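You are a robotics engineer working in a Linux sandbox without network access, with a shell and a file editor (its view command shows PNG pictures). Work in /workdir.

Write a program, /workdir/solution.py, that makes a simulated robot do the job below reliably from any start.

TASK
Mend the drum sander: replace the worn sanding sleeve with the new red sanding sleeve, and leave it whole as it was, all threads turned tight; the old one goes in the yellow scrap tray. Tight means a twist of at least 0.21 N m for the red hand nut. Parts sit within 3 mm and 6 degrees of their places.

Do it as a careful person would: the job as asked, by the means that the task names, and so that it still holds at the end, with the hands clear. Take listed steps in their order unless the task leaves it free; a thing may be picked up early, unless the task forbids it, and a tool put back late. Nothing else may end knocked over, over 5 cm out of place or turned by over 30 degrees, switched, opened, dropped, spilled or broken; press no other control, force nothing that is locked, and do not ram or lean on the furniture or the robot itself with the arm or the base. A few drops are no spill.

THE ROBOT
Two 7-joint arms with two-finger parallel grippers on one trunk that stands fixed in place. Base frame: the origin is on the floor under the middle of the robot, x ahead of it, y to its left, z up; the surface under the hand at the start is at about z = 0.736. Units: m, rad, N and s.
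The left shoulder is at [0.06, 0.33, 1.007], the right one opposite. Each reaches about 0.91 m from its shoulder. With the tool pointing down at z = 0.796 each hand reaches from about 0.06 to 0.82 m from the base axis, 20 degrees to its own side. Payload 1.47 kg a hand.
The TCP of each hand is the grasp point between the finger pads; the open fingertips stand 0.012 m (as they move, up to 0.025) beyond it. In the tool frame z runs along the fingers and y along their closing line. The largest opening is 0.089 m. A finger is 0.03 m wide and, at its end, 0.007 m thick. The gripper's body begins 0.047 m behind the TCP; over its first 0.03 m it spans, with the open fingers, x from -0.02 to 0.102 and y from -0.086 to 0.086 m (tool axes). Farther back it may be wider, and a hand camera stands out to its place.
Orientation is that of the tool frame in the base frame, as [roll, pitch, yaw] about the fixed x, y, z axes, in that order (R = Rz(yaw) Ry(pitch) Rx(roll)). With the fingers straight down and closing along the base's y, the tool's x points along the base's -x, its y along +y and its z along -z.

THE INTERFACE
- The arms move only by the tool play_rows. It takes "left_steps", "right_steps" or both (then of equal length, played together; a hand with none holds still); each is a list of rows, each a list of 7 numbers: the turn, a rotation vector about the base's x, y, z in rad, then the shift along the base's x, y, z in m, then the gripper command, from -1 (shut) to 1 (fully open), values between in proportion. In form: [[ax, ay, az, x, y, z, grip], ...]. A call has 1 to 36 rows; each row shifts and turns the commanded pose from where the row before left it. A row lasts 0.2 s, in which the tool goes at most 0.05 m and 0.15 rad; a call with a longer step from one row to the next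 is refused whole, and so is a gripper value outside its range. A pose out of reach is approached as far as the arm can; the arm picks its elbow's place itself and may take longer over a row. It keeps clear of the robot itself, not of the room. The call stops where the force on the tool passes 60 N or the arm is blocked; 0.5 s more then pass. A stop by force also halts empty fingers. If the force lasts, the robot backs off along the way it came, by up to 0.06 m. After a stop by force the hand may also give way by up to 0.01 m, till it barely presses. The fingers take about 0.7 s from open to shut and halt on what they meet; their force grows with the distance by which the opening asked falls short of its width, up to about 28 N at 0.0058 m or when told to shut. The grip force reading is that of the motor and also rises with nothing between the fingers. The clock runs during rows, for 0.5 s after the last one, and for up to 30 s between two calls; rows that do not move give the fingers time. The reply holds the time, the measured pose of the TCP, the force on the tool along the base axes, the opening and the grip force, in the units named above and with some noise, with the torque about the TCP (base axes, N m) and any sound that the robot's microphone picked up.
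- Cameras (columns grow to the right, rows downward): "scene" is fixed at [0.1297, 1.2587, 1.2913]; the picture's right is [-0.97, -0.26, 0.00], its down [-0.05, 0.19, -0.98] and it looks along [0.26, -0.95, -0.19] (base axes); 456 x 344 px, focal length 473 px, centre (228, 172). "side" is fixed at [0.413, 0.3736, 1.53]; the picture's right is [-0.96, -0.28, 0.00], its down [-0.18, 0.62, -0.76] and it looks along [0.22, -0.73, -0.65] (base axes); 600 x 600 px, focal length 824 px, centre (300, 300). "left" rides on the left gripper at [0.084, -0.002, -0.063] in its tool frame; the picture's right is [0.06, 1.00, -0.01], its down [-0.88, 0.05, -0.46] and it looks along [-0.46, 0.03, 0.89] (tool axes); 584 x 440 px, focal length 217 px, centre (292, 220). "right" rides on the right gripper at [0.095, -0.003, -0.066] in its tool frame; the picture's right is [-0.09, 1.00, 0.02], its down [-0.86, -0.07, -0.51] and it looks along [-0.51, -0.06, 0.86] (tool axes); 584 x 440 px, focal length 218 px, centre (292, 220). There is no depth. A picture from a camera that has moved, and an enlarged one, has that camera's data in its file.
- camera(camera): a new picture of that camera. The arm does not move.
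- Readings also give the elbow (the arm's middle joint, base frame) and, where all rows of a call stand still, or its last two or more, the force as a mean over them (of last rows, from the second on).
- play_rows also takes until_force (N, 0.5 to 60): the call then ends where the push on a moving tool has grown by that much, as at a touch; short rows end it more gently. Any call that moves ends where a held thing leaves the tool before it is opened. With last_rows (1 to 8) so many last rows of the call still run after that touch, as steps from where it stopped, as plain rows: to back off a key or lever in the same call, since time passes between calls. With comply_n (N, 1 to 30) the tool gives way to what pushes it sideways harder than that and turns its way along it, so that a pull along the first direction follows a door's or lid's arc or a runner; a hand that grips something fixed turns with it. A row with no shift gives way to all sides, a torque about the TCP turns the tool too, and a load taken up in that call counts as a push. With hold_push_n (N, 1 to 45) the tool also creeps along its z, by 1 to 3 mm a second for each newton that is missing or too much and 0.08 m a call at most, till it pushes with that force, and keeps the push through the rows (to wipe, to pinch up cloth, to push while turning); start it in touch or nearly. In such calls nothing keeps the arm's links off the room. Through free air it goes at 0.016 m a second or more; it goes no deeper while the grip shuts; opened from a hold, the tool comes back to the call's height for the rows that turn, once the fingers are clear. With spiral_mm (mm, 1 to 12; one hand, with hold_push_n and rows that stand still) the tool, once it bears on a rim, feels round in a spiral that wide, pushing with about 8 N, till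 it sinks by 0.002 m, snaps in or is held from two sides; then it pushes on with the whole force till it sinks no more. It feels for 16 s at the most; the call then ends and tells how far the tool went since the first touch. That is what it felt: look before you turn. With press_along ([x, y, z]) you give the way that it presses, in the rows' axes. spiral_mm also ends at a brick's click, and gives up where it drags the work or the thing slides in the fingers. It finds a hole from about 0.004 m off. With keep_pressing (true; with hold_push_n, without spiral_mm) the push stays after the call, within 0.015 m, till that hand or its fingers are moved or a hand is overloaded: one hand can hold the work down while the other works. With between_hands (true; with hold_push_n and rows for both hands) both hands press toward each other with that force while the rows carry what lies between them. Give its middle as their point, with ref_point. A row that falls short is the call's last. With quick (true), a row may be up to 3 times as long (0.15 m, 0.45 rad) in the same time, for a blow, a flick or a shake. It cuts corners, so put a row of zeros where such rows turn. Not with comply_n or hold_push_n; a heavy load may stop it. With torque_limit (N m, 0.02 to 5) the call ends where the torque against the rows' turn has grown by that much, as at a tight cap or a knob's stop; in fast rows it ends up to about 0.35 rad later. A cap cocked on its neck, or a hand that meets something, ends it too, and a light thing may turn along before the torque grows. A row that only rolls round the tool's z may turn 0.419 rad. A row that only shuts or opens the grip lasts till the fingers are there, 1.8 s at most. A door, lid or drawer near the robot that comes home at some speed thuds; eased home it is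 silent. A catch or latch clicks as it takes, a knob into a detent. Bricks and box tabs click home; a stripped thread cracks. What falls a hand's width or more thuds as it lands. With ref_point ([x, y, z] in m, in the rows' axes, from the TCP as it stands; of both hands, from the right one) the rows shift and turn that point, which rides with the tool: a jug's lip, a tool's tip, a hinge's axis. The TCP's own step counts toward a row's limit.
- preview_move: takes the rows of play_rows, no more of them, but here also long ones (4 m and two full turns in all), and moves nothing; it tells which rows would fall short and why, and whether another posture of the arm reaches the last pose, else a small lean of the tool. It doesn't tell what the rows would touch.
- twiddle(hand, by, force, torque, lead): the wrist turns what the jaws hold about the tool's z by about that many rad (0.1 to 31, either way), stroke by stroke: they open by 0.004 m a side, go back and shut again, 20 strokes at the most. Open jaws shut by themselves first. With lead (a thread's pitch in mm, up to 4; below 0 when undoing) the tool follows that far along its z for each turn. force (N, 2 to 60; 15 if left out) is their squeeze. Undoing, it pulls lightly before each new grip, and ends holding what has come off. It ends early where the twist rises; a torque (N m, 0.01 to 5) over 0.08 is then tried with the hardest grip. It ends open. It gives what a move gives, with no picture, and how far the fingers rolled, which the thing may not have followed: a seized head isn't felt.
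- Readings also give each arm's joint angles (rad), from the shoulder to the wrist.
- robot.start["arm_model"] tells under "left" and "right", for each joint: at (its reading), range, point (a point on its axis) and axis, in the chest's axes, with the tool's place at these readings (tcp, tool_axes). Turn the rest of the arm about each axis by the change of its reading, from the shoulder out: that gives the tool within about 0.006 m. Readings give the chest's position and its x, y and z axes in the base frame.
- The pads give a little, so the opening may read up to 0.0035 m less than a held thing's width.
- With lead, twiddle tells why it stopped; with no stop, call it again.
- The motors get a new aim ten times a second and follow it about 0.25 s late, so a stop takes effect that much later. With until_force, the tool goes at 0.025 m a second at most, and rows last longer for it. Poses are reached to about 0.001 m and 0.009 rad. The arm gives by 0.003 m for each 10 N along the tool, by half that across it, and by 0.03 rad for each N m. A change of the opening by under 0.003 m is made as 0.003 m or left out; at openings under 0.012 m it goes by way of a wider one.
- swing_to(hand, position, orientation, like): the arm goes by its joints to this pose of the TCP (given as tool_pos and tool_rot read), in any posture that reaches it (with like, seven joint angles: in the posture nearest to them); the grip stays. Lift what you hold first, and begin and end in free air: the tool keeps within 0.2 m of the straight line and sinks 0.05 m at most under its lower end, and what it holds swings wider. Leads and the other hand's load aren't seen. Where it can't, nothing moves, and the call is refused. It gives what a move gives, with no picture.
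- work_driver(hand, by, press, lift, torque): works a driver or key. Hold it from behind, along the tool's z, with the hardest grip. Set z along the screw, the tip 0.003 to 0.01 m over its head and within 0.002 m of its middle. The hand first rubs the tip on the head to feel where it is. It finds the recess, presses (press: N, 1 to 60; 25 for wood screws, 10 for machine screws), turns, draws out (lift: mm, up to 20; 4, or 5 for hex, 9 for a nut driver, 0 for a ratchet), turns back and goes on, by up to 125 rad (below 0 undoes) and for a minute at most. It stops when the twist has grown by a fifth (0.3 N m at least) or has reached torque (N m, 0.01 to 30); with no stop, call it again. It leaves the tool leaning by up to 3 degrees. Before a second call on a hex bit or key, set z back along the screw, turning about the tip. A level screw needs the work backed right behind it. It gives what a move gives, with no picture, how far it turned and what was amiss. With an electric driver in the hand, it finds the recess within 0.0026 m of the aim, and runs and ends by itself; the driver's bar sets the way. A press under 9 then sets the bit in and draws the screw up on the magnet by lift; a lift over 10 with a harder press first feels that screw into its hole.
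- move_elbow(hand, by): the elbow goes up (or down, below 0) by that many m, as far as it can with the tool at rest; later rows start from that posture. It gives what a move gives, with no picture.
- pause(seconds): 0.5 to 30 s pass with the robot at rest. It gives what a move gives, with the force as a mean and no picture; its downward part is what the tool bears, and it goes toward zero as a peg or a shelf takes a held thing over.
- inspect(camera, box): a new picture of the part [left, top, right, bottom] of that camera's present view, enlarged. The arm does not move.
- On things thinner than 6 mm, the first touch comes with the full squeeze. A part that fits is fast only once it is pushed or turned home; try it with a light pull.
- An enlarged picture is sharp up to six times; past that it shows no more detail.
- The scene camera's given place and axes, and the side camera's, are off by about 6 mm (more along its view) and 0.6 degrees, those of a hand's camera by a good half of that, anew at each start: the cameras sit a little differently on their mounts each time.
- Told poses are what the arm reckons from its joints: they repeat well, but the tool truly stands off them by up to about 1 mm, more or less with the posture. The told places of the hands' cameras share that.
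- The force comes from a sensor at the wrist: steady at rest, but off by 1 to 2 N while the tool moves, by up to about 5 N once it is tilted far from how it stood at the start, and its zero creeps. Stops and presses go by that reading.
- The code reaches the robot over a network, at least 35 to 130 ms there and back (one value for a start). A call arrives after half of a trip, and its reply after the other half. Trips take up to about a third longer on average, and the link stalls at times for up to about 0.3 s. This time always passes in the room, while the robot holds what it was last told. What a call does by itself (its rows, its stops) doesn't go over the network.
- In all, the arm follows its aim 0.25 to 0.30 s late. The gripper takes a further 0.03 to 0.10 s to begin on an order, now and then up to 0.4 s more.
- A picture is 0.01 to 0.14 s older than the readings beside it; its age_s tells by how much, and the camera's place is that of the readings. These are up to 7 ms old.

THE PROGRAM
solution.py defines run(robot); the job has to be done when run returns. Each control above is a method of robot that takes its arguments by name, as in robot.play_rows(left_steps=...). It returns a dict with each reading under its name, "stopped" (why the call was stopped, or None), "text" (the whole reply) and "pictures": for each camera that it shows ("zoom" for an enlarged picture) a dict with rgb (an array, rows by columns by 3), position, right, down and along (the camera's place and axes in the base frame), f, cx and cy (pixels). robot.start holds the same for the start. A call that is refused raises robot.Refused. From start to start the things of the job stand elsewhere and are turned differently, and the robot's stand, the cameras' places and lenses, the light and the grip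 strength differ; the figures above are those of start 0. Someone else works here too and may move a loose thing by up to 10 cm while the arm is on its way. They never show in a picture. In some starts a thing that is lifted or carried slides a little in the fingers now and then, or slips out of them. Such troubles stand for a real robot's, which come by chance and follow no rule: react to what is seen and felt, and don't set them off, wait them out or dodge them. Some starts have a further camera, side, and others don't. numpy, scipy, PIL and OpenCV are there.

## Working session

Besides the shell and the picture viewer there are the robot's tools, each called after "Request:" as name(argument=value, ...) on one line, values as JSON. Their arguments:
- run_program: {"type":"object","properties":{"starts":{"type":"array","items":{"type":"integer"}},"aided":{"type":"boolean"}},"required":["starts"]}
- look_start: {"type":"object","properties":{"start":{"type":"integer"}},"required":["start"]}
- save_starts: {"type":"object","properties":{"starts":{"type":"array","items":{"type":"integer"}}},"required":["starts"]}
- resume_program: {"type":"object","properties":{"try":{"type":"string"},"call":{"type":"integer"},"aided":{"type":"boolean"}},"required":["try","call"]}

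Start 0 reads:
time: 0.0
left_tool_pos: [0.3197, 0.0204, 1.1621]
left_tool_rot: [-3.141, 0.0, -3.141]
left_contact_force: [0.0, 0.0, 0.0]
left_moment: [0.0, 0.0, 0.0]
left_gripper_width: 0.0887
left_grasp_force: 0.0
left_joint angles: [1.653, -0.264, -0.637, 1.689, -0.157, 1.663, -2.124]
left_elbow: [0.0941, 0.3631, 1.301]
right_tool_pos: [0.2807, -0.2733, 1.1926]
right_tool_rot: [-3.142, -0.002, 3.14]
right_contact_force: [0.0, 0.0, 0.0]
right_moment: [0.0, 0.0, 0.0]
right_gripper_width: 0.0887
right_grasp_force: 0.1
right_joint angles: [1.133, -0.834, -0.38, 1.958, -0.3, 1.965, -2.389]
right_elbow: [-0.0011, -0.505, 1.2397]
chest position: [-0.0002, 0.0001, 1.0071]
chest axes: [[1.0, -0.0003, 0.0], [0.0003, 1.0, 0.0], [0.0, 0.0, 1.0]]
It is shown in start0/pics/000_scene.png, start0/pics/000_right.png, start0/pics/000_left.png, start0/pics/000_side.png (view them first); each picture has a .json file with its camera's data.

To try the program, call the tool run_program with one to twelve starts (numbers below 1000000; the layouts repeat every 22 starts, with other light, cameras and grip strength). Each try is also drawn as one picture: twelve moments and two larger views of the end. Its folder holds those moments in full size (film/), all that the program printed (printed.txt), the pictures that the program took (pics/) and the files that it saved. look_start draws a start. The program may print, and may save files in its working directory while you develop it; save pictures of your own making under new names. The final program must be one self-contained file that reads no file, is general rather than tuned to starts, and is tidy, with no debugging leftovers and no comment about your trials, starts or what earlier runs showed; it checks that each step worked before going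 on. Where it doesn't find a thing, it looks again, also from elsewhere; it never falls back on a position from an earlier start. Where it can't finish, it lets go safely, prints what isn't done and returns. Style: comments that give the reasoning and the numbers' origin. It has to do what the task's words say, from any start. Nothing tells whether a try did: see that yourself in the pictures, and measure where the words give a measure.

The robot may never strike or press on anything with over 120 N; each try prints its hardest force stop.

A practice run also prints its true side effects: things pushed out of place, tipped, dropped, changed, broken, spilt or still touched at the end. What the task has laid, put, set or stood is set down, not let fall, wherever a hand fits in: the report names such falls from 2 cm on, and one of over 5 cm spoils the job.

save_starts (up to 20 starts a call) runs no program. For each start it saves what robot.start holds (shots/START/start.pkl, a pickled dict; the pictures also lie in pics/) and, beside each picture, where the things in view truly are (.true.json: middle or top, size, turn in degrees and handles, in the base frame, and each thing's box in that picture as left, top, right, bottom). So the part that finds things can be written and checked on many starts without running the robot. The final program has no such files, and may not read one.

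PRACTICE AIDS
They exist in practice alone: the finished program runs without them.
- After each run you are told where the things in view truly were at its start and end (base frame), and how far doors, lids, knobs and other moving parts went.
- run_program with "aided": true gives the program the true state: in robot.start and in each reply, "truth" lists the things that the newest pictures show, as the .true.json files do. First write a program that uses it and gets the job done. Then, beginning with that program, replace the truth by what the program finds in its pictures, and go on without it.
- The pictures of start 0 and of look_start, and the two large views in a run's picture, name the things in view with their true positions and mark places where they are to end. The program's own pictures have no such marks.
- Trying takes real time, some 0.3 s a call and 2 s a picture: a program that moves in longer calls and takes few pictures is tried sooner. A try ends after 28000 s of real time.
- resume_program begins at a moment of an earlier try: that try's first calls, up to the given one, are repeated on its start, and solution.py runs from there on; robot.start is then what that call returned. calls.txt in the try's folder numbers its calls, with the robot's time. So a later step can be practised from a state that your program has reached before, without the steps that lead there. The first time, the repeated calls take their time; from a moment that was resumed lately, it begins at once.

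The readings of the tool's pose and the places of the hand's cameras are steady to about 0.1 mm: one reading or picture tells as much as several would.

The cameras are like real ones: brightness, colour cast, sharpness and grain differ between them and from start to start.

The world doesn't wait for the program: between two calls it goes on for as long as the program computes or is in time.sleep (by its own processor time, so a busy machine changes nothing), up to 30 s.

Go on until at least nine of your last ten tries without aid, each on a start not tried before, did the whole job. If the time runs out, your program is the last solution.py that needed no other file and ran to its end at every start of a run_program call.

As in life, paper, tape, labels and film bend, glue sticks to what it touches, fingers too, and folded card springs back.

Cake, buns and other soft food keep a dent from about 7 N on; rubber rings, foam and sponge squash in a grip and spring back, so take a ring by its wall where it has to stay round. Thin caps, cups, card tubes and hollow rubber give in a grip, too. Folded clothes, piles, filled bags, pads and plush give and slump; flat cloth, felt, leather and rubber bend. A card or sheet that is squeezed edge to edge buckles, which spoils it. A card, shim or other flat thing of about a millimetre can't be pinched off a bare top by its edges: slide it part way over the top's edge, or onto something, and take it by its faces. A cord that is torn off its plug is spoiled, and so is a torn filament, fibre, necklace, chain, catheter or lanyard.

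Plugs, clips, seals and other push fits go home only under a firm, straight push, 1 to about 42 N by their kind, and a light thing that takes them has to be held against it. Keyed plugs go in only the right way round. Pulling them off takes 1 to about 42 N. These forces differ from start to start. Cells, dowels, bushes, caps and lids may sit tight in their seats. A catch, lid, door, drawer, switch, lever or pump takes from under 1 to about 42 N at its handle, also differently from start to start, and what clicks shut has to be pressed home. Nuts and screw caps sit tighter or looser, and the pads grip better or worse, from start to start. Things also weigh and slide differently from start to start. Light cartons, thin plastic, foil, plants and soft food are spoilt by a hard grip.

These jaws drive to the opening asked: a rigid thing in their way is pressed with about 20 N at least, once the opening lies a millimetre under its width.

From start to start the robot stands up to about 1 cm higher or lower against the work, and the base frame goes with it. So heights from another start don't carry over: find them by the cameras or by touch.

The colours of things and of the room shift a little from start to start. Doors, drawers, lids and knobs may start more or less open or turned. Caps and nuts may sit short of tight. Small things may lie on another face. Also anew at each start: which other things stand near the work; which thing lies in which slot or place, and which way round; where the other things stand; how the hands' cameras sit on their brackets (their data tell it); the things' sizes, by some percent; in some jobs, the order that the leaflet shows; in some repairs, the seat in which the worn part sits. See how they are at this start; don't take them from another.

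```bash
cd /workdir; ls -laR . | head -50; cat start0/pics/*.json; nproc; python3 -c "import cv2, scipy, numpy; print(cv2.__version__, scipy.__version__, numpy.__version__)"
```

```text
.:
total 16
drwxr-xr-x  4 agent agent 4096 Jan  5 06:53 .
drwxr-xr-x 22 root  root  4096 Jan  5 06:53 ..
drwxr-xr-x  2 agent agent 4096 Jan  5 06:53 pics
drwxr-xr-x  3 agent agent 4096 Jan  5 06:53 start0

./pics:
total 8
drwxr-xr-x 2 agent agent 4096 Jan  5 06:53 .
drwxr-xr-x 4 agent agent 4096 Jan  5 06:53 ..

./start0:
total 12
drwxr-xr-x 3 agent agent 4096 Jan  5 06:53 .
drwxr-xr-x 4 agent agent 4096 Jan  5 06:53 ..
drwxr-xr-x 2 agent agent 4096 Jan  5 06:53 pics

./start0/pics:
total 1348
drwxr-xr-x 2 agent agent   4096 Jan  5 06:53 .
drwxr-xr-x 3 agent agent   4096 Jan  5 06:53 ..
-rw-r--r-- 1 agent agent    197 Jan  1  1970 000_left.json
-rw-r--r-- 1 agent agent 302223 Jan  1  1970 000_left.png
-rw-r--r-- 1 agent agent    198 Jan  1  1970 000_right.json
-rw-r--r-- 1 agent agent 346917 Jan  1  1970 000_right.png
-rw-r--r-- 1 agent agent    198 Jan  1  1970 000_scene.json
-rw-r--r-- 1 agent agent 240036 Jan  1  1970 000_scene.png
-rw-r--r-- 1 agent agent    195 Jan  1  1970 000_side.json
-rw-r--r-- 1 agent agent 459488 Jan  1  1970 000_side.png
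{"position": [0.2349, 0.0181, 1.2254], "right": [-0.0596, 0.9982, 0.0055], "down": [0.886, 0.0504, 0.4609], "along": [0.4598, 0.0324, -0.8874], "f": 216.7, "cx": 292.0, "cy": 220.0, "age_s": 0.056}{"position": [0.1862, -0.2764, 1.2585], "right": [0.0878, 0.996, -0.0167], "down": [0.8581, -0.0671, 0.5092], "along": [0.506, -0.059, -0.8606], "f": 217.8, "cx": 292.0, "cy": 220.0, "age_s": 0.032}{"position": [0.1297, 1.2587, 1.2913], "right": [-0.9653, -0.2613, 0.0], "down": [-0.0506, 0.1868, -0.9811], "along": [0.2564, -0.947, -0.1936], "f": 472.6, "cx": 228.0, "cy": 172.0, "age_s": 0.036}{"position": [0.413, 0.3736, 1.53], "right": [-0.9592, -0.2828, 0.0], "down": [-0.1831, 0.6212, -0.762], "along": [0.2155, -0.7309, -0.6476], "f": 824.2, "cx": 300.0, "cy": 300.0, "age_s": 0.029}2
4.12.0 1.16.1 2.3.5
```

View /workdir/start0/pics/000_scene.png

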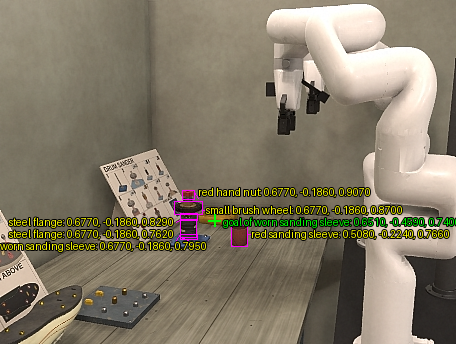

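View /workdir/start0/pics/000_side.png

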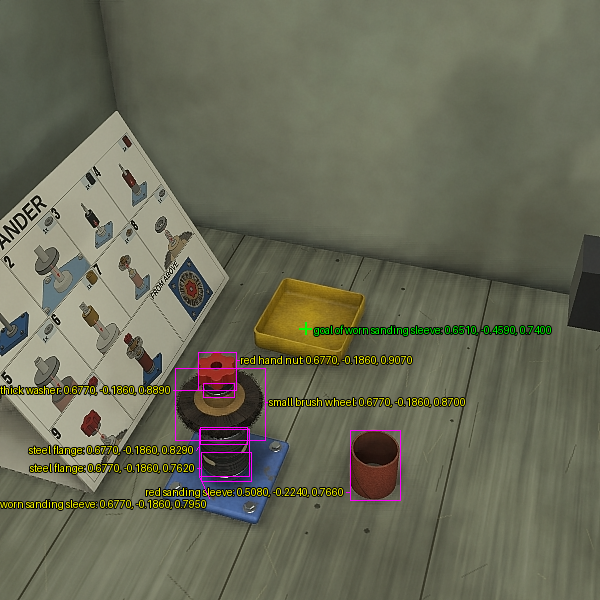

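View /workdir/start0/pics/000_left.png

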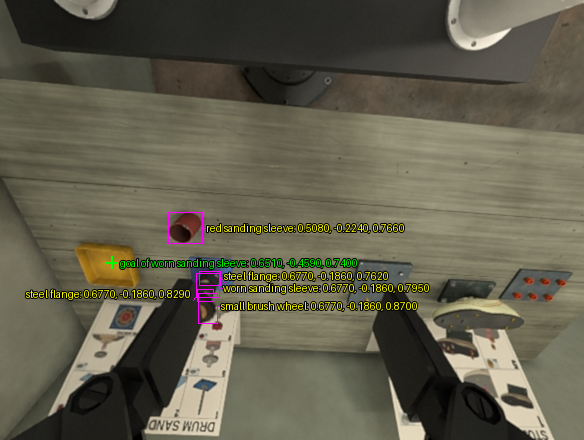

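View /workdir/start0/pics/000_right.png

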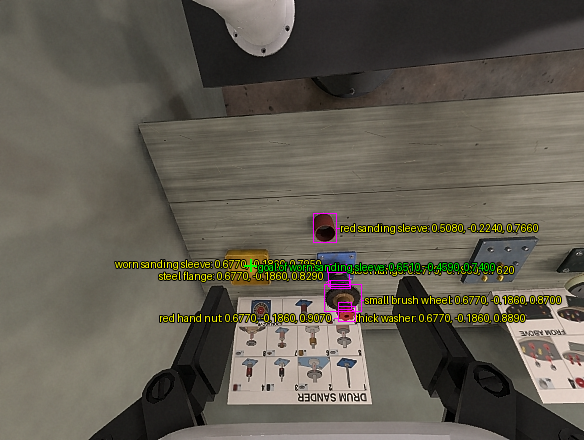

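Request:
save_starts(starts=[0,1,2,3,4,5,6,7,8,9,10,11,12,13,14,15,16,17,18,19])

```text
shots/0: start.pkl, pics/000_scene.true.json, pics/000_right.true.json, pics/000_left.true.json, pics/000_side.true.json
shots/1: start.pkl, pics/000_scene.true.json, pics/000_right.true.json, pics/000_left.true.json, pics/000_side.true.json
shots/2: start.pkl, pics/000_scene.true.json, pics/000_right.true.json, pics/000_left.true.json, pics/000_side.true.json
shots/3: start.pkl, pics/000_scene.true.json, pics/000_right.true.json, pics/000_left.true.json, pics/000_side.true.json
shots/4: start.pkl, pics/000_scene.true.json, pics/000_right.true.json, pics/000_left.true.json, pics/000_side.true.json
shots/5: start.pkl, pics/000_scene.true.json, pics/000_right.true.json, pics/000_left.true.json, pics/000_side.true.json
shots/6: start.pkl, pics/000_scene.true.json, pics/000_right.true.json, pics/000_left.true.json, pics/000_side.true.json
shots/7: start.pkl, pics/000_scene.true.json, pics/000_right.true.json, pics/000_left.true.json, pics/000_side.true.json
shots/8: start.pkl, pics/000_scene.true.json, pics/000_right.true.json, pics/000_left.true.json, pics/000_side.true.json
shots/9: start.pkl, pics/000_scene.true.json, pics/000_right.true.json, pics/000_left.true.json, pics/000_side.true.json
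shots/10: start.pkl, pics/000_scene.true.json, pics/000_right.true.json, pics/000_left.true.json, pics/000_side.true.json
shots/11: start.pkl, pics/000_scene.true.json, pics/000_right.true.json, pics/000_left.true.json, pics/000_side.true.json
shots/12: start.pkl, pics/000_scene.true.json, pics/000_right.true.json, pics/000_left.true.json, pics/000_side.true.json
shots/13: start.pkl, pics/000_scene.true.json, pics/000_right.true.json, pics/000_left.true.json, pics/000_side.true.json
shots/14: start.pkl, pics/000_scene.true.json, pics/000_right.true.json, pics/000_left.true.json, pics/000_side.true.json
shots/15: start.pkl, pics/000_scene.true.json, pics/000_right.true.json, pics/000_left.true.json, pics/000_side.true.json
shots/16: start.pkl, pics/000_scene.true.json, pics/000_right.true.json, pics/000_left.true.json, pics/000_side.true.json
shots/17: start.pkl, pics/000_scene.true.json, pics/000_right.true.json, pics/000_left.true.json, pics/000_side.true.json
shots/18: start.pkl, pics/000_scene.true.json, pics/000_right.true.json, pics/000_left.true.json, pics/000_side.true.json
shots/19: start.pkl, pics/000_scene.true.json, pics/000_right.true.json, pics/000_left.true.json, pics/000_side.true.json
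```

Request:
save_starts(starts=[20,21,22,23,24,25,26,27,28,29,30,31,32,33,34,35,36,37,38,39])

```text
shots/20: start.pkl, pics/000_scene.true.json, pics/000_right.true.json, pics/000_left.true.json, pics/000_side.true.json
shots/21: start.pkl, pics/000_scene.true.json, pics/000_right.true.json, pics/000_left.true.json, pics/000_side.true.json
shots/22: start.pkl, pics/000_scene.true.json, pics/000_right.true.json, pics/000_left.true.json, pics/000_side.true.json
shots/23: start.pkl, pics/000_scene.true.json, pics/000_right.true.json, pics/000_left.true.json, pics/000_side.true.json
shots/24: start.pkl, pics/000_scene.true.json, pics/000_right.true.json, pics/000_left.true.json, pics/000_side.true.json
shots/25: start.pkl, pics/000_scene.true.json, pics/000_right.true.json, pics/000_left.true.json, pics/000_side.true.json
shots/26: start.pkl, pics/000_scene.true.json, pics/000_right.true.json, pics/000_left.true.json, pics/000_side.true.json
shots/27: start.pkl, pics/000_scene.true.json, pics/000_right.true.json, pics/000_left.true.json, pics/000_side.true.json
shots/28: start.pkl, pics/000_scene.true.json, pics/000_right.true.json, pics/000_left.true.json, pics/000_side.true.json
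shots/29: start.pkl, pics/000_scene.true.json, pics/000_right.true.json, pics/000_left.true.json, pics/000_side.true.json
shots/30: start.pkl, pics/000_scene.true.json, pics/000_right.true.json, pics/000_left.true.json, pics/000_side.true.json
shots/31: start.pkl, pics/000_scene.true.json, pics/000_right.true.json, pics/000_left.true.json, pics/000_side.true.json
shots/32: start.pkl, pics/000_scene.true.json, pics/000_right.true.json, pics/000_left.true.json, pics/000_side.true.json
shots/33: start.pkl, pics/000_scene.true.json, pics/000_right.true.json, pics/000_left.true.json, pics/000_side.true.json
shots/34: start.pkl, pics/000_scene.true.json, pics/000_right.true.json, pics/000_left.true.json, pics/000_side.true.json
shots/35: start.pkl, pics/000_scene.true.json, pics/000_right.true.json, pics/000_left.true.json, pics/000_side.true.json
shots/36: start.pkl, pics/000_scene.true.json, pics/000_right.true.json, pics/000_left.true.json, pics/000_side.true.json
shots/37: start.pkl, pics/000_scene.true.json, pics/000_right.true.json, pics/000_left.true.json, pics/000_side.true.json
shots/38: start.pkl, pics/000_scene.true.json, pics/000_right.true.json, pics/000_left.true.json, pics/000_side.true.json
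shots/39: start.pkl, pics/000_scene.true.json, pics/000_right.true.json, pics/000_left.true.json, pics/000_side.true.json
```

```bash
cd /workdir; ls -R shots/0; cat shots/0/pics/000_side.true.json; echo; python3 -c "
import pickle
s=pickle.load(open('shots/0/start.pkl','rb'))
for k,v in s.items():
    if k=='pictures':
        for c,p in v.items(): print(c,{a:(b.shape if a=='rgb' else b) for a,b in p.items()})
    else: print(k,':',v)
"
```

```text
shots/0:
pics
start.pkl

shots/0/pics:
000_left.json
000_left.png
000_left.true.json
000_right.json
000_right.png
000_right.true.json
000_scene.json
000_scene.png
000_scene.true.json
000_side.json
000_side.png
000_side.true.json
{"time_s": 0.0, "things": [{"name": "steel flange", "centre": [0.677, -0.186, 0.762], "size": [0.057, 0.057, 0.008], "yaw": -91.0, "tilt": 0, "foot_top_z": [0.758, 0.766], "box": [201, 452, 251, 481]}, {"name": "steel flange", "centre": [0.677, -0.186, 0.829], "size": [0.057, 0.057, 0.008], "yaw": -91.0, "tilt": 0, "foot_top_z": [0.825, 0.833], "box": [200, 427, 247, 444]}, {"name": "small brush wheel", "centre": [0.677, -0.186, 0.87], "size": [0.097, 0.097, 0.034], "yaw": -91.0, "tilt": 0, "foot_top_z": [0.853, 0.887], "box": [175, 368, 265, 440]}, {"name": "thick washer", "centre": [0.677, -0.186, 0.889], "size": [0.034, 0.034, 0.005], "yaw": -91.0, "tilt": 0, "foot_top_z": [0.887, 0.892], "box": [203, 383, 234, 397]}, {"name": "red sanding sleeve", "centre": [0.508, -0.224, 0.766], "size": [0.054, 0.054, 0.058], "yaw": -111.0, "tilt": 0, "foot_top_z": [0.736, 0.795], "box": [350, 430, 400, 500]}, {"name": "red hand nut", "centre": [0.677, -0.186, 0.907], "size": [0.044, 0.039, 0.022], "yaw": -129.0, "tilt": 0, "foot_top_z": [0.896, 0.917], "box": [198, 352, 236, 390]}, {"name": "worn sanding sleeve",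 "centre": [0.677, -0.186, 0.795], "size": [0.054, 0.054, 0.058], "yaw": -91.0, "tilt": 0, "foot_top_z": [0.766, 0.824], "box": [199, 429, 249, 476]}, {"name": "yellow scrap tray", "top": [0.651, -0.459, 0.74], "size": [0.117, 0.117], "yaw": -93.0}]}
stopped : None
text : time: 0.0
left_tool_pos: [0.3197, 0.0204, 1.1621]
left_tool_rot: [-3.141, 0.0, -3.141]
left_contact_force: [0.0, 0.0, 0.0]
left_moment: [0.0, 0.0, 0.0]
left_gripper_width: 0.0887
left_grasp_force: 0.0
left_joint angles: [1.653, -0.264, -0.637, 1.689, -0.157, 1.663, -2.124]
left_elbow: [0.0941, 0.3631, 1.301]
right_tool_pos: [0.2807, -0.2733, 1.1926]
right_tool_rot: [-3.142, -0.002, 3.14]
right_contact_force: [0.0, 0.0, 0.0]
right_moment: [0.0, 0.0, 0.0]
right_gripper_width: 0.0887
right_grasp_force: 0.1
right_joint angles: [1.133, -0.834, -0.38, 1.958, -0.3, 1.965, -2.389]
right_elbow: [-0.0011, -0.505, 1.2397]
chest position: [-0.0002, 0.0001, 1.0071]
chest axes: [[1.0, -0.0003, 0.0], [0.0003, 1.0, 0.0], [0.0, 0.0, 1.0]]
time : 0.0
left_tool_pos : [0.3197, 0.0204, 1.1621]
left_tool_rot : [-3.141, 0.0, -3.141]
left_contact_force : [0.0, 0.0, 0.0]
left_moment : [0.0, 0.0, 0.0]
left_gripper_width : 0.0887
left_grasp_force : 0.0
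left_joint angles : [1.653, -0.264, -0.637, 1.689, -0.157, 1.663, -2.124]
left_elbow : [0.0941, 0.3631, 1.301]
right_tool_pos : [0.2807, -0.2733, 1.1926]
right_tool_rot : [-3.142, -0.002, 3.14]
right_contact_force : [0.0, 0.0, 0.0]
right_moment : [0.0, 0.0, 0.0]
right_gripper_width : 0.0887
right_grasp_force : 0.1
right_joint angles : [1.133, -0.834, -0.38, 1.958, -0.3, 1.965, -2.389]
right_elbow : [-0.0011, -0.505, 1.2397]
chest position : [-0.0002, 0.0001, 1.0071]
chest axes : [[1.0, -0.0003, 0.0], [0.0003, 1.0, 0.0], [0.0, 0.0, 1.0]]
scene {'position': array([0.1297, 1.2587, 1.2913]), 'right': array([-0.9653, -0.2613,  0.    ]), 'down': array([-0.0506,  0.1868, -0.9811]), 'along': array([ 0.2564, -0.947 , -0.1936]), 'f': 472.6, 'cx': 228.0, 'cy': 172.0, 'age_s': 0.036, 'rgb': (344, 456, 3)}
right {'position': array([ 0.1862, -0.2764,  1.2585]), 'right': array([ 0.0878,  0.996 , -0.0167]), 'down': array([ 0.8581, -0.0671,  0.5092]), 'along': array([ 0.506 , -0.059 , -0.8606]), 'f': 217.8, 'cx': 292.0, 'cy': 220.0, 'age_s': 0.032, 'rgb': (440, 584, 3)}
left {'position': array([0.2349, 0.0181, 1.2254]), 'right': array([-0.0596,  0.9982,  0.0055]), 'down': array([0.886 , 0.0504, 0.4609]), 'along': array([ 0.4598,  0.0324, -0.8874]), 'f': 216.7, 'cx': 292.0, 'cy': 220.0, 'age_s': 0.056, 'rgb': (440, 584, 3)}
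side {'position': array([0.413 , 0.3736, 1.53  ]), 'right': array([-0.9592, -0.2828,  0.    ]), 'down': array([-0.1831,  0.6212, -0.762 ]), 'along': array([ 0.2155, -0.7309, -0.6476]), 'f': 824.2, 'cx': 300.0, 'cy': 300.0, 'age_s': 0.029, 'rgb': (600, 600, 3)}
arm_model : {'left': {'at': [1.65318, -0.26354, -0.63757, 1.68983, -0.15708, 1.66417, -2.12424], 'range': [[-3.05433, 3.05433], [-2.02458, 2.05949], [-3.05433, 3.05433], [-0.05236, 3.15905], [-3.05433, 3.05433], [-1.65806, 3.10669], [-3.05433, 3.05433]], 'point': [[0.06, 0.33, 0.0], [0.06, 0.33, 0.0], [0.0663, 0.4061, 0.2829], [0.0941, 0.3629, 0.2939], [0.2797, 0.0852, 0.402], [0.2797, 0.0852, 0.402], [0.3197, 0.0205, 0.305]], 'axis': [[0.0, 0.0, -1.0], [0.9966, -0.0823, 0.0], [-0.0215, -0.2597, -0.9655], [0.8482, 0.5065, -0.1551], [-0.523, 0.8472, -0.0932], [0.8509, 0.5253, 0.0006], [-0.0005, -0.0003, 1.0]], 'slides': [False, False, False, False, False, False, False], 'tcp': [0.3198, 0.0206, 0.1552], 'tool_axes': [[-1.0, 0.0003, -0.0005], [0.0003, 1.0, 0.0003], [0.0005, 0.0003, -1.0]]}, 'right': {'at': [1.13272, -0.83374, -0.37961, 1.95843, -0.30072, 1.96507, -2.38848], 'range': [[-3.05433, 3.05433], [-2.02458, 2.05949], [-3.05433, 3.05433], [-0.05236, 3.15905], [-3.05433, 3.05433], [-1.65806, 3.10669], [-3.05433, 3.05433]], 'point': [[0.06, -0.33, 0.0], [0.06, -0.33, 0.0], [-0.032, -0.5265, 0.1969], [-0.0005, -0.505, 0.233], [0.2256, -0.325, 0.4325], [0.2256, -0.325, 0.4325], [0.2809, -0.2731, 0.3354]], 'axis': [[0.0, 0.0, 1.0], [-0.9055, 0.4243, 0.0], [-0.3141, -0.6705, 0.6721], [-0.7354, 0.6196, 0.2744], [0.6747, 0.6312, 0.3827], [-0.6834, 0.73, 0.0008], [-0.0017, -0.0005, -1.0]], 'slides': [False, False, False, False, False, False, False], 'tcp': [0.2807, -0.2732, 0.1856], 'tool_axes': [[-1.0, 0.0006, 0.0017],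 [0.0006, 1.0, -0.0005], [-0.0017, -0.0005, -1.0]]}}
```

```bash
cd /workdir; cat > summ.py <<'E'
import json,glob,pickle,sys
def truth(i):
    T={}
    for f in glob.glob(f'shots/{i}/pics/*.true.json'):
        for t in json.load(open(f))['things']:
            k=(t['name'],tuple(t.get('centre',t.get('top'))))
            T[k]=t
    return list(T.values())
if __name__=='__main__':
  for i in range(int(sys.argv[1]),int(sys.argv[2])):
    s=pickle.load(open(f'shots/{i}/start.pkl','rb'))
    print('==',i,list(s['pictures']),s['left_tool_pos'],s['right_tool_pos'])
    for t in sorted(truth(i),key=lambda t:(t.get('centre',t.get('top'))[2])):
        print('   ',t['name'],t.get('centre',t.get('top')),t['size'],t['yaw'],t.get('tilt'),t.get('foot_top_z'))
E
python3 summ.py 0 24
```

```text
== 0 ['scene', 'right', 'left', 'side'] [0.3197, 0.0204, 1.1621] [0.2807, -0.2733, 1.1926]
    yellow scrap tray [0.651, -0.459, 0.74] [0.117, 0.117] -93.0 None None
    steel flange [0.677, -0.186, 0.762] [0.057, 0.057, 0.008] -91.0 0 [0.758, 0.766]
    red sanding sleeve [0.508, -0.224, 0.766] [0.054, 0.054, 0.058] -111.0 0 [0.736, 0.795]
    worn sanding sleeve [0.677, -0.186, 0.795] [0.054, 0.054, 0.058] -91.0 0 [0.766, 0.824]
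    steel flange [0.677, -0.186, 0.829] [0.057, 0.057, 0.008] -91.0 0 [0.825, 0.833]
    small brush wheel [0.677, -0.186, 0.87] [0.097, 0.097, 0.034] -91.0 0 [0.853, 0.887]
    thick washer [0.677, -0.186, 0.889] [0.034, 0.034, 0.005] -91.0 0 [0.887, 0.892]
    red hand nut [0.677, -0.186, 0.907] [0.044, 0.039, 0.022] -129.0 0 [0.896, 0.917]
== 1 ['scene', 'right', 'left', 'side'] [0.391, -0.0158, 1.1148] [0.3089, -0.2409, 1.179]
    yellow scrap tray [0.568, -0.4, 0.74] [0.114, 0.114] 13.0 None None
    steel flange [0.714, -0.244, 0.762] [0.058, 0.058, 0.008] -101.0 0 [0.758, 0.766]
    red sanding sleeve [0.728, -0.131, 0.765] [0.055, 0.055, 0.059] 85.0 0 [0.736, 0.795]
    wood stain tin [0.596, -0.035, 0.795] [0.108, 0.108, 0.118] -63.0 0 [0.736, 0.854]
    worn sanding sleeve [0.714, -0.244, 0.796] [0.055, 0.055, 0.059] -101.0 0 [0.766, 0.825]
    steel flange [0.714, -0.244, 0.83] [0.058, 0.058, 0.008] -101.0 0 [0.826, 0.834]
    small brush wheel [0.714, -0.244, 0.871] [0.098, 0.098, 0.034] -101.0 0 [0.854, 0.888]
    thick washer [0.714, -0.244, 0.891] [0.034, 0.034, 0.005] -101.0 0 [0.888, 0.893]
    red hand nut [0.714, -0.244, 0.908] [0.044, 0.04, 0.022] 26.0 0 [0.896, 0.919]
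== 2 ['scene', 'right', 'left', 'side'] [0.3909, 0.0175, 1.1867] [0.4126, -0.5013, 1.147]
    yellow scrap tray [0.685, -0.419, 0.742] [0.127, 0.127] -112.0 None None
    steel flange [0.689, -0.252, 0.763] [0.055, 0.055, 0.008] -94.0 0 [0.759, 0.766]
    red sanding sleeve [0.481, -0.397, 0.766] [0.052, 0.052, 0.056] -34.0 0 [0.738, 0.794]
    worn sanding sleeve [0.689, -0.252, 0.794] [0.052, 0.052, 0.056] -94.0 0 [0.766, 0.822]
    steel flange [0.689, -0.252, 0.827] [0.055, 0.055, 0.008] -94.0 0 [0.823, 0.83]
    small brush wheel [0.689, -0.252, 0.865] [0.092, 0.092, 0.032] -94.0 0 [0.849, 0.881]
    thick washer [0.689, -0.252, 0.884] [0.032, 0.032, 0.005] -94.0 0 [0.881, 0.886]
    red hand nut [0.689, -0.252, 0.899] [0.041, 0.037, 0.021] -126.0 0 [0.888, 0.909]
== 3 ['scene', 'right', 'left', 'side'] [0.3912, 0.0133, 1.1669] [0.4236, -0.478, 1.1445]
    yellow scrap tray [0.665, -0.434, 0.753] [0.117, 0.117] 45.0 None None
    steel flange [0.707, -0.283, 0.774] [0.054, 0.054, 0.007] -100.0 0 [0.77, 0.777]
    red sanding sleeve [0.595, -0.253, 0.777] [0.051, 0.051, 0.055] 67.0 0 [0.749, 0.805]
    worn sanding sleeve [0.707, -0.283, 0.805] [0.051, 0.051, 0.055] -100.0 0 [0.777, 0.833]
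    steel flange [0.707, -0.283, 0.837] [0.054, 0.054, 0.007] -100.0 0 [0.834, 0.841]
    small brush wheel [0.707, -0.283, 0.876] [0.092, 0.092, 0.032] -100.0 0 [0.86, 0.891]
    thick washer [0.707, -0.283, 0.894] [0.032, 0.032, 0.005] -100.0 0 [0.891, 0.896]
    red hand nut [0.707, -0.283, 0.907] [0.041, 0.037, 0.021] -100.0 0 [0.897, 0.917]
== 4 ['scene', 'right', 'left', 'side'] [0.383, 0.0812, 1.1566] [0.4861, -0.4393, 1.0913]
    yellow scrap tray [0.659, -0.358, 0.742] [0.113, 0.113] -96.0 None None
    yellow scrap tray [0.659, -0.358, 0.753] [0.122, 0.122, 0.029] -96.0 0 [0.738, 0.767]
    steel flange [0.672, -0.08, 0.763] [0.057, 0.057, 0.008] -90.0 0 [0.76, 0.767]
    red sanding sleeve [0.661, -0.224, 0.767] [0.054, 0.054, 0.058] 33.0 0 [0.738, 0.796]
    worn sanding sleeve [0.672, -0.08, 0.796] [0.054, 0.054, 0.058] -90.0 0 [0.767, 0.825]
    steel flange [0.672, -0.08, 0.83] [0.057, 0.057, 0.008] -90.0 0 [0.826, 0.834]
    small brush wheel [0.672, -0.08, 0.87] [0.096, 0.096, 0.033] -90.0 0 [0.853, 0.887]
    thick washer [0.672, -0.08, 0.889] [0.033, 0.033, 0.005] -90.0 0 [0.887, 0.891]
    red hand nut [0.672, -0.08, 0.906] [0.043, 0.039, 0.021] -101.0 0 [0.896, 0.917]
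== 5 ['scene', 'right', 'left', 'side'] [0.3885, 0.0534, 1.0659] [0.3963, -0.2391, 1.0962]
    yellow scrap tray [0.645, -0.244, 0.738] [0.111, 0.111] -90.0 None None
    yellow scrap tray [0.645, -0.244, 0.749] [0.12, 0.12, 0.031] -90.0 0 [0.734, 0.765]
    steel flange [0.675, -0.066, 0.759] [0.057, 0.057, 0.008] -90.0 0 [0.755, 0.763]
    red sanding sleeve [0.517, -0.151, 0.763] [0.054, 0.054, 0.058] -13.0 0 [0.734, 0.792]
    worn sanding sleeve [0.675, -0.066, 0.792] [0.054, 0.054, 0.058] -90.0 0 [0.763, 0.821]
    steel flange [0.675, -0.066, 0.826] [0.057, 0.057, 0.008] -90.0 0 [0.822, 0.83]
    small spray bottle [0.569, 0.19, 0.846] [0.099, 0.052, 0.225] 92.0 0 [0.734, 0.959]
    small brush wheel [0.675, -0.066, 0.866] [0.096, 0.096, 0.033] -90.0 0 [0.85, 0.883]
    thick washer [0.675, -0.066, 0.886] [0.033, 0.033, 0.005] -90.0 0 [0.883, 0.888]
    red hand nut [0.675, -0.066, 0.903] [0.043, 0.039, 0.022] -28.0 0 [0.893, 0.914]
== 6 ['scene', 'right', 'left', 'side'] [0.3678, 0.1352, 1.1725] [0.3561, -0.1629, 1.0972]
    yellow scrap tray [0.621, -0.307, 0.75] [0.12, 0.12] -96.0 None None
    steel flange [0.646, -0.023, 0.771] [0.057, 0.057, 0.008] -90.0 0 [0.767, 0.775]
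    red sanding sleeve [0.678, 0.069, 0.775] [0.054, 0.054, 0.058] -142.0 0 [0.746, 0.804]
    worn sanding sleeve [0.646, -0.023, 0.804] [0.054, 0.054, 0.058] -90.0 0 [0.775, 0.833]
    steel flange [0.646, -0.023, 0.838] [0.057, 0.057, 0.008] -90.0 0 [0.834, 0.842]
    small brush wheel [0.646, -0.023, 0.878] [0.096, 0.096, 0.033] -90.0 0 [0.861, 0.894]
    thick washer [0.646, -0.023, 0.897] [0.033, 0.033, 0.005] -90.0 0 [0.894, 0.899]
    red hand nut [0.646, -0.023, 0.914] [0.043, 0.039, 0.021] 173.0 0 [0.903, 0.924]
== 7 ['scene', 'right', 'left', 'side'] [0.3849, 0.0707, 1.0881] [0.3352, -0.2024, 1.1896]
    yellow scrap tray [0.517, -0.164, 0.737] [0.123, 0.123] 113.0 None None
    yellow scrap tray [0.517, -0.164, 0.747] [0.134, 0.134, 0.028] 113.0 0 [0.733, 0.761]
    steel flange [0.664, -0.08, 0.758] [0.055, 0.055, 0.008] -89.0 0 [0.754, 0.762]
    red sanding sleeve [0.705, -0.258, 0.761] [0.052, 0.052, 0.056] 21.0 0 [0.733, 0.79]
    worn sanding sleeve [0.664, -0.08, 0.79] [0.052, 0.052, 0.056] -89.0 0 [0.762, 0.818]
    glue bottle [0.592, 0.11, 0.821] [0.066, 0.042, 0.175] 96.0 0 [0.733, 0.908]
    steel flange [0.664, -0.08, 0.823] [0.055, 0.055, 0.008] -89.0 0 [0.819, 0.827]
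    small brush wheel [0.664, -0.08, 0.862] [0.094, 0.094, 0.033] -89.0 0 [0.846, 0.878]
    thick washer [0.664, -0.08, 0.881] [0.032, 0.032, 0.005] -89.0 0 [0.878, 0.883]
    red hand nut [0.664, -0.08, 0.897] [0.042, 0.038, 0.021] 72.0 0 [0.886, 0.907]
== 8 ['scene', 'right', 'left', 'side'] [0.3653, 0.1397, 1.163] [0.3922, -0.2458, 1.1146]
    yellow scrap tray [0.686, -0.29, 0.74] [0.111, 0.111] -100.0 None None
    steel flange [0.668, 0.009, 0.761] [0.055, 0.055, 0.008] -86.0 0 [0.757, 0.765]
    red sanding sleeve [0.59, -0.08, 0.764] [0.052, 0.052, 0.056] 175.0 0 [0.736, 0.792]
    worn sanding sleeve [0.668, 0.009, 0.793] [0.052, 0.052, 0.056] -86.0 0 [0.765, 0.821]
    steel flange [0.668, 0.009, 0.826] [0.055, 0.055, 0.008] -86.0 0 [0.822, 0.83]
    small spray bottle [0.589, 0.278, 0.849] [0.099, 0.052, 0.225] -97.0 0 [0.736, 0.961]
    small brush wheel [0.668, 0.009, 0.865] [0.093, 0.093, 0.032] -86.0 0 [0.849, 0.881]
    thick washer [0.668, 0.009, 0.883] [0.032, 0.032, 0.005] -86.0 0 [0.881, 0.886]
    red hand nut [0.668, 0.009, 0.897] [0.042, 0.038, 0.021] -86.0 0 [0.886, 0.907]
== 9 ['scene', 'right', 'left', 'side'] [0.3707, 0.1258, 1.1601] [0.3359, -0.2015, 1.1589]
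    yellow scrap tray [0.707, -0.283, 0.744] [0.127, 0.127] -90.0 None None
    steel flange [0.686, -0.038, 0.765] [0.055, 0.055, 0.008] -85.0 0 [0.761, 0.769]
    red sanding sleeve [0.581, -0.183, 0.768] [0.052, 0.052, 0.056] 136.0 0 [0.74, 0.797]
    worn sanding sleeve [0.686, -0.038, 0.797] [0.052, 0.052, 0.056] -85.0 0 [0.769, 0.825]
    steel flange [0.686, -0.038, 0.83] [0.055, 0.055, 0.008] -85.0 0 [0.826, 0.834]
    brass spacer [0.686, -0.038, 0.843] [0.026, 0.026, 0.019] -85.0 0 [0.834, 0.853]
    small brush wheel [0.686, -0.038, 0.869] [0.094, 0.094, 0.032] -85.0 0 [0.853, 0.886]
    thick washer [0.686, -0.038, 0.888] [0.032, 0.032, 0.005] -85.0 0 [0.885, 0.89]
    red hand nut [0.686, -0.038, 0.904] [0.042, 0.038, 0.021] 33.0 0 [0.893, 0.914]
== 10 ['scene', 'right', 'left', 'side'] [0.3766, 0.1071, 1.1417] [0.3933, -0.2436, 1.094]
    yellow scrap tray [0.575, -0.228, 0.744] [0.111, 0.111] 17.0 None None
    yellow scrap tray [0.575, -0.228, 0.754] [0.121, 0.121, 0.028] 17.0 0 [0.74, 0.768]
    steel flange [0.682, -0.101, 0.764] [0.054, 0.054, 0.007] -96.0 0 [0.761, 0.768]
    red sanding sleeve [0.742, -0.201, 0.768] [0.051, 0.051, 0.055] -64.0 0 [0.74, 0.795]
    worn sanding sleeve [0.682, -0.101, 0.795] [0.051, 0.051, 0.055] -96.0 0 [0.768, 0.823]
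    wood stain tin [0.584, 0.101, 0.799] [0.108, 0.108, 0.118] 114.0 0 [0.74, 0.858]
    steel flange [0.682, -0.101, 0.827] [0.054, 0.054, 0.007] -96.0 0 [0.824, 0.831]
    small brush wheel [0.682, -0.101, 0.865] [0.091, 0.091, 0.032] -96.0 0 [0.85, 0.881]
    thick washer [0.682, -0.101, 0.884] [0.032, 0.032, 0.005] -96.0 0 [0.881, 0.886]
    red hand nut [0.682, -0.101, 0.897] [0.041, 0.037, 0.02] -96.0 0 [0.886, 0.907]
== 11 ['scene', 'right', 'left', 'side'] [0.3881, 0.049, 1.0709] [0.4234, -0.3258, 1.1821]
    yellow scrap tray [0.483, -0.219, 0.752] [0.114, 0.114] 53.0 None None
    yellow scrap tray [0.483, -0.219, 0.762] [0.123, 0.123, 0.029] 53.0 0 [0.748, 0.777]
    steel flange [0.686, -0.129, 0.772] [0.054, 0.054, 0.007] -99.0 0 [0.768, 0.776]
    red sanding sleeve [0.755, -0.249, 0.775] [0.051, 0.051, 0.055] 172.0 0 [0.748, 0.803]
    worn sanding sleeve [0.686, -0.129, 0.803] [0.051, 0.051, 0.055] -99.0 0 [0.776, 0.831]
    steel flange [0.686, -0.129, 0.835] [0.054, 0.054, 0.007] -99.0 0 [0.832, 0.839]
    small spray bottle [0.611, 0.04, 0.86] [0.099, 0.052, 0.225] 93.0 0 [0.748, 0.973]
    small brush wheel [0.686, -0.129, 0.874] [0.091, 0.091, 0.032] -99.0 0 [0.858, 0.889]
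    thick washer [0.686, -0.129, 0.892] [0.032, 0.032, 0.005] -99.0 0 [0.889, 0.894]
    red hand nut [0.686, -0.129, 0.905] [0.041, 0.037, 0.02] -99.0 0 [0.895, 0.915]
== 12 ['scene', 'right', 'left', 'side'] [0.3185, 0.0312, 1.1496] [0.3049, -0.2461, 1.1596]
    yellow scrap tray [0.655, -0.413, 0.745] [0.123, 0.123] -98.0 None None
    steel flange [0.667, -0.118, 0.767] [0.058, 0.058, 0.008] -93.0 0 [0.763, 0.771]
    red sanding sleeve [0.617, -0.211, 0.77] [0.055, 0.055, 0.059] -114.0 0 [0.741, 0.8]
    worn sanding sleeve [0.667, -0.118, 0.8] [0.055, 0.055, 0.059] -93.0 0 [0.771, 0.83]
    steel flange [0.667, -0.118, 0.834] [0.058, 0.058, 0.008] -93.0 0 [0.83, 0.838]
    brass spacer [0.667, -0.118, 0.848] [0.027, 0.027, 0.02] -93.0 0 [0.838, 0.858]
    small brush wheel [0.667, -0.118, 0.875] [0.098, 0.098, 0.034] -93.0 0 [0.858, 0.892]
    thick washer [0.667, -0.119, 0.895] [0.034, 0.034, 0.005] -93.0 0 [0.892, 0.897]
    red hand nut [0.667, -0.118, 0.909] [0.044, 0.04, 0.022] -93.0 0 [0.898, 0.92]
== 13 ['scene', 'right', 'left', 'side'] [0.3884, 0.0475, 1.0627] [0.3197, -0.3345, 1.1883]
    yellow scrap tray [0.666, -0.472, 0.735] [0.128, 0.128] -88.0 None None
    short silver stud [0.604, 0.251, 0.747] [0.012, 0.014, 0.02] -88.0 0 [0.737, 0.757]
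    steel flange [0.676, -0.189, 0.757] [0.057, 0.057, 0.008] -88.0 0 [0.753, 0.761]
    red sanding sleeve [0.577, -0.22, 0.76] [0.054, 0.054, 0.058] 13.0 0 [0.732, 0.789]
    worn sanding sleeve [0.676, -0.189, 0.79] [0.054, 0.054, 0.058] -88.0 0 [0.761, 0.819]
    water bottle [0.581, -0.048, 0.795] [0.042, 0.042, 0.126] 88.0 0 [0.731, 0.858]
    steel flange [0.676, -0.189, 0.824] [0.057, 0.057, 0.008] -88.0 0 [0.82, 0.827]
    brass spacer [0.676, -0.189, 0.837] [0.026, 0.026, 0.02] -88.0 0 [0.827, 0.847]
    small spray bottle [0.444, -0.4, 0.844] [0.099, 0.052, 0.225] 118.0 0 [0.731, 0.956]
    small brush wheel [0.676, -0.189, 0.864] [0.096, 0.096, 0.033] -88.0 0 [0.847, 0.88]
    thick washer [0.676, -0.189, 0.883] [0.033, 0.033, 0.005] -88.0 0 [0.88, 0.885]
    red hand nut [0.676, -0.189, 0.897] [0.043, 0.039, 0.022] 16.0 0 [0.886, 0.908]
== 14 ['scene', 'right', 'left', 'side'] [0.3888, 0.045, 1.0808] [0.3021, -0.2501, 1.1679]
    yellow scrap tray [0.691, -0.507, 0.735] [0.124, 0.124] -89.0 None None
    steel flange [0.696, -0.214, 0.755] [0.054, 0.054, 0.007] -92.0 0 [0.751, 0.759]
    red sanding sleeve [0.527, -0.221, 0.758] [0.051, 0.051, 0.055] -113.0 0 [0.73, 0.786]
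    worn sanding sleeve [0.696, -0.214, 0.786] [0.051, 0.051, 0.055] -92.0 0 [0.759, 0.814]
    steel flange [0.696, -0.214, 0.818] [0.054, 0.054, 0.007] -92.0 0 [0.815, 0.822]
    small brush wheel [0.696, -0.214, 0.857] [0.092, 0.092, 0.032] -92.0 0 [0.841, 0.873]
    thick washer [0.696, -0.214, 0.875] [0.032, 0.032, 0.005] -92.0 0 [0.873, 0.877]
    red hand nut [0.696, -0.214, 0.89] [0.041, 0.037, 0.021] -115.0 0 [0.88, 0.9]
== 15 ['scene', 'right', 'left', 'side'] [0.4158, 0.5139, 1.1519] [0.4664, -0.4047, 1.1467]
    yellow scrap tray [0.642, -0.351, 0.743] [0.12, 0.12] -79.0 None None
    yellow scrap tray [0.642, -0.351, 0.755] [0.13, 0.13, 0.031] -79.0 0 [0.739, 0.77]
    steel flange [0.663, -0.1, 0.764] [0.055, 0.055, 0.008] -96.0 0 [0.76, 0.768]
    red sanding sleeve [0.5, -0.224, 0.768] [0.052, 0.052, 0.056] 75.0 0 [0.739, 0.796]
    worn sanding sleeve [0.663, -0.1, 0.796] [0.052, 0.052, 0.056] -96.0 0 [0.768, 0.824]
    glue bottle [0.412, -0.425, 0.827] [0.066, 0.042, 0.175] -23.0 0 [0.739, 0.914]
    steel flange [0.663, -0.1, 0.829] [0.055, 0.055, 0.008] -96.0 0 [0.825, 0.833]
    brass spacer [0.663, -0.1, 0.843] [0.026, 0.026, 0.019] -96.0 0 [0.833, 0.852]
    small brush wheel [0.663, -0.1, 0.868] [0.094, 0.094, 0.033] -96.0 0 [0.852, 0.885]
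    thick washer [0.663, -0.1, 0.887] [0.033, 0.033, 0.005] -96.0 0 [0.885, 0.889]
    red hand nut [0.663, -0.1, 0.901] [0.042, 0.038, 0.021] -96.0 0 [0.89, 0.911]
== 16 ['scene', 'right', 'left', 'side'] [0.3918, 0.0108, 1.1691] [0.3472, -0.3061, 1.1323]
    yellow scrap tray [0.658, -0.425, 0.74] [0.129, 0.129] -90.0 None None
    steel flange [0.657, -0.172, 0.762] [0.057, 0.057, 0.008] -93.0 0 [0.758, 0.766]
    red sanding sleeve [0.582, -0.078, 0.765] [0.054, 0.054, 0.058] -33.0 0 [0.736, 0.794]
    worn sanding sleeve [0.657, -0.172, 0.795] [0.054, 0.054, 0.058] -93.0 0 [0.766, 0.823]
    water bottle [0.504, -0.24, 0.799] [0.042, 0.042, 0.126] 77.0 0 [0.736, 0.863]
    glue bottle [0.646, 0.042, 0.824] [0.066, 0.042, 0.175] 84.0 0 [0.736, 0.911]
    steel flange [0.657, -0.172, 0.828] [0.057, 0.057, 0.008] -93.0 0 [0.824, 0.832]
    small spray bottle [0.417, -0.485, 0.849] [0.099, 0.052, 0.225] 91.0 0 [0.736, 0.961]
    small brush wheel [0.657, -0.172, 0.869] [0.096, 0.096, 0.033] -93.0 0 [0.852, 0.885]
    thick washer [0.657, -0.172, 0.888] [0.033, 0.033, 0.005] -93.0 0 [0.885, 0.89]
    red hand nut [0.657, -0.172, 0.902] [0.043, 0.039, 0.022] -93.0 0 [0.891, 0.912]
== 17 ['scene', 'right', 'left', 'side'] [0.3798, 0.0972, 1.1582] [0.3606, -0.1531, 1.1462]
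    yellow scrap tray [0.614, -0.294, 0.752] [0.127, 0.127] -100.0 None None
    steel flange [0.645, -0.027, 0.772] [0.054, 0.054, 0.007] -91.0 0 [0.768, 0.776]
    red sanding sleeve [0.65, 0.084, 0.775] [0.051, 0.051, 0.055] 5.0 0 [0.748, 0.803]
    worn sanding sleeve [0.645, -0.027, 0.803] [0.051, 0.051, 0.055] -91.0 0 [0.776, 0.831]
    steel flange [0.645, -0.027, 0.835] [0.054, 0.054, 0.007] -91.0 0 [0.832, 0.839]
    brass spacer [0.645, -0.027, 0.848] [0.025, 0.025, 0.019] -91.0 0 [0.839, 0.858]
    small brush wheel [0.645, -0.027, 0.874] [0.091, 0.091, 0.032] -91.0 0 [0.858, 0.889]
    thick washer [0.645, -0.027, 0.892] [0.032, 0.032, 0.005] -91.0 0 [0.889, 0.894]
    red hand nut [0.645, -0.027, 0.905] [0.041, 0.037, 0.021] -91.0 0 [0.895, 0.915]
== 18 ['scene', 'right', 'left', 'side'] [0.3836, 0.0784, 1.1025] [0.3302, -0.2105, 1.1518]
    yellow scrap tray [0.582, -0.348, 0.753] [0.113, 0.113] -86.0 None None
    steel flange [0.671, -0.109, 0.774] [0.057, 0.057, 0.008] -91.0 0 [0.771, 0.778]
    red sanding sleeve [0.637, -0.204, 0.778] [0.054, 0.054, 0.058] 83.0 0 [0.749, 0.807]
    worn sanding sleeve [0.671, -0.109, 0.808] [0.054, 0.054, 0.058] -91.0 0 [0.778, 0.837]
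    steel flange [0.671, -0.109, 0.842] [0.057, 0.057, 0.008] -91.0 0 [0.838, 0.846]
    small spray bottle [0.304, -0.485, 0.861] [0.099, 0.052, 0.225] -105.0 0 [0.749, 0.974]
    small brush wheel [0.671, -0.109, 0.882] [0.097, 0.097, 0.034] -91.0 0 [0.865, 0.899]
    thick washer [0.671, -0.109, 0.901] [0.034, 0.034, 0.005] -91.0 0 [0.899, 0.904]
    red hand nut [0.671, -0.109, 0.916] [0.043, 0.039, 0.022] 76.0 0 [0.905, 0.927]
== 19 ['scene', 'right', 'left', 'side'] [0.3862, 0.064, 1.1844] [0.3004, -0.2513, 1.1856]
    yellow scrap tray [0.634, -0.402, 0.749] [0.122, 0.122] -85.0 None None
    steel flange [0.673, -0.138, 0.769] [0.054, 0.054, 0.007] -93.0 0 [0.765, 0.773]
    red sanding sleeve [0.697, -0.248, 0.772] [0.051, 0.051, 0.055] 168.0 0 [0.745, 0.799]
    worn sanding sleeve [0.673, -0.138, 0.8] [0.051, 0.051, 0.055] -93.0 0 [0.773, 0.827]
    steel flange [0.673, -0.138, 0.832] [0.054, 0.054, 0.007] -93.0 0 [0.828, 0.836]
    brass spacer [0.673, -0.138, 0.845] [0.025, 0.025, 0.019] -93.0 0 [0.836, 0.854]
    small brush wheel [0.673, -0.138, 0.87] [0.091, 0.091, 0.031] -93.0 0 [0.854, 0.885]
    thick washer [0.673, -0.138, 0.888] [0.031, 0.031, 0.005] -93.0 0 [0.885, 0.89]
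    red hand nut [0.673, -0.138, 0.903] [0.041, 0.037, 0.02] 73.0 0 [0.893, 0.914]
== 20 ['scene', 'right', 'left', 'side'] [0.3916, -0.0123, 1.1118] [0.3764, -0.3733, 1.1342]
    yellow scrap tray [0.593, -0.489, 0.745] [0.115, 0.115] -100.0 None None
    steel flange [0.692, -0.29, 0.766] [0.055, 0.055, 0.008] -104.0 0 [0.762, 0.77]
    red sanding sleeve [0.54, -0.275, 0.77] [0.052, 0.052, 0.056] -131.0 0 [0.742, 0.797]
    worn sanding sleeve [0.692, -0.29, 0.798] [0.052, 0.052, 0.056] -104.0 0 [0.77, 0.826]
    glue bottle [0.639, -0.108, 0.829] [0.066, 0.042, 0.175] 150.0 0 [0.742, 0.917]
    steel flange [0.692, -0.29, 0.831] [0.055, 0.055, 0.008] -104.0 0 [0.827, 0.834]
    small brush wheel [0.692, -0.29, 0.869] [0.093, 0.093, 0.032] -104.0 0 [0.853, 0.886]
    thick washer [0.692, -0.29, 0.888] [0.032, 0.032, 0.005] -104.0 0 [0.886, 0.89]
    red hand nut [0.692, -0.29, 0.901] [0.042, 0.038, 0.021] -104.0 0 [0.891, 0.912]
== 21 ['scene', 'right', 'left', 'side'] [0.4626, 0.0149, 1.1153] [0.3758, -0.3838, 1.0864]
    yellow scrap tray [0.629, -0.448, 0.735] [0.117, 0.117] -91.0 None None
    yellow scrap tray [0.629, -0.448, 0.745] [0.127, 0.127, 0.029] -91.0 0 [0.731, 0.76]
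    steel flange [0.692, -0.178, 0.756] [0.055, 0.055, 0.008] -97.0 0 [0.752, 0.76]
    red sanding sleeve [0.667, -0.26, 0.759] [0.052, 0.052, 0.056] -11.0 0 [0.731, 0.787]
    worn sanding sleeve [0.692, -0.178, 0.788] [0.052, 0.052, 0.056] -97.0 0 [0.76, 0.816]
    water bottle [0.477, -0.285, 0.794] [0.042, 0.042, 0.126] 146.0 0 [0.731, 0.858]
    steel flange [0.692, -0.178, 0.821] [0.055, 0.055, 0.008] -97.0 0 [0.817, 0.824]
    small spray bottle [0.398, -0.517, 0.843] [0.099, 0.052, 0.225] 112.0 0 [0.731, 0.956]
    small brush wheel [0.692, -0.178, 0.86] [0.093, 0.093, 0.032] -97.0 0 [0.844, 0.876]
    thick washer [0.692, -0.178, 0.878] [0.032, 0.032, 0.005] -97.0 0 [0.876, 0.881]
    red hand nut [0.692, -0.178, 0.892] [0.042, 0.038, 0.021] -97.0 0 [0.881, 0.902]
== 22 ['scene', 'right', 'left', 'side'] [0.3909, 0.0183, 1.1895] [0.3366, -0.3175, 1.1508]
    yellow scrap tray [0.651, -0.459, 0.74] [0.117, 0.117] -93.0 None None
    steel flange [0.677, -0.186, 0.762] [0.057, 0.057, 0.008] -91.0 0 [0.758, 0.766]
    red sanding sleeve [0.508, -0.224, 0.766] [0.054, 0.054, 0.058] -111.0 0 [0.736, 0.795]
    worn sanding sleeve [0.677, -0.186, 0.795] [0.054, 0.054, 0.058] -91.0 0 [0.766, 0.824]
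    steel flange [0.677, -0.186, 0.829] [0.057, 0.057, 0.008] -91.0 0 [0.825, 0.833]
    small brush wheel [0.677, -0.186, 0.87] [0.097, 0.097, 0.034] -91.0 0 [0.853, 0.887]
    thick washer [0.677, -0.186, 0.889] [0.034, 0.034, 0.005] -91.0 0 [0.887, 0.892]
    red hand nut [0.677, -0.186, 0.907] [0.044, 0.039, 0.022] -129.0 0 [0.896, 0.917]
== 23 ['scene', 'right', 'left', 'side'] [0.4626, 0.0152, 1.128] [0.3975, -0.4083, 1.1106]
    yellow scrap tray [0.568, -0.4, 0.74] [0.114, 0.114] 13.0 None None
    yellow scrap tray [0.568, -0.4, 0.751] [0.123, 0.123, 0.03] 13.0 0 [0.736, 0.766]
    steel flange [0.714, -0.244, 0.762] [0.058, 0.058, 0.008] -101.0 0 [0.758, 0.766]
    red sanding sleeve [0.728, -0.131, 0.765] [0.055, 0.055, 0.059] 85.0 0 [0.736, 0.795]
    wood stain tin [0.596, -0.035, 0.795] [0.108, 0.108, 0.118] -63.0 0 [0.736, 0.854]
    worn sanding sleeve [0.714, -0.244, 0.796] [0.055, 0.055, 0.059] -101.0 0 [0.766, 0.825]
    steel flange [0.714, -0.244, 0.83] [0.058, 0.058, 0.008] -101.0 0 [0.826, 0.834]
    small spray bottle [0.351, -0.557, 0.848] [0.099, 0.052, 0.225] 100.0 0 [0.736, 0.961]
    small brush wheel [0.714, -0.244, 0.871] [0.098, 0.098, 0.034] -101.0 0 [0.854, 0.888]
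    thick washer [0.714, -0.244, 0.891] [0.034, 0.034, 0.005] -101.0 0 [0.888, 0.893]
    red hand nut [0.714, -0.244, 0.908] [0.044, 0.04, 0.022] 26.0 0 [0.896, 0.919]
```

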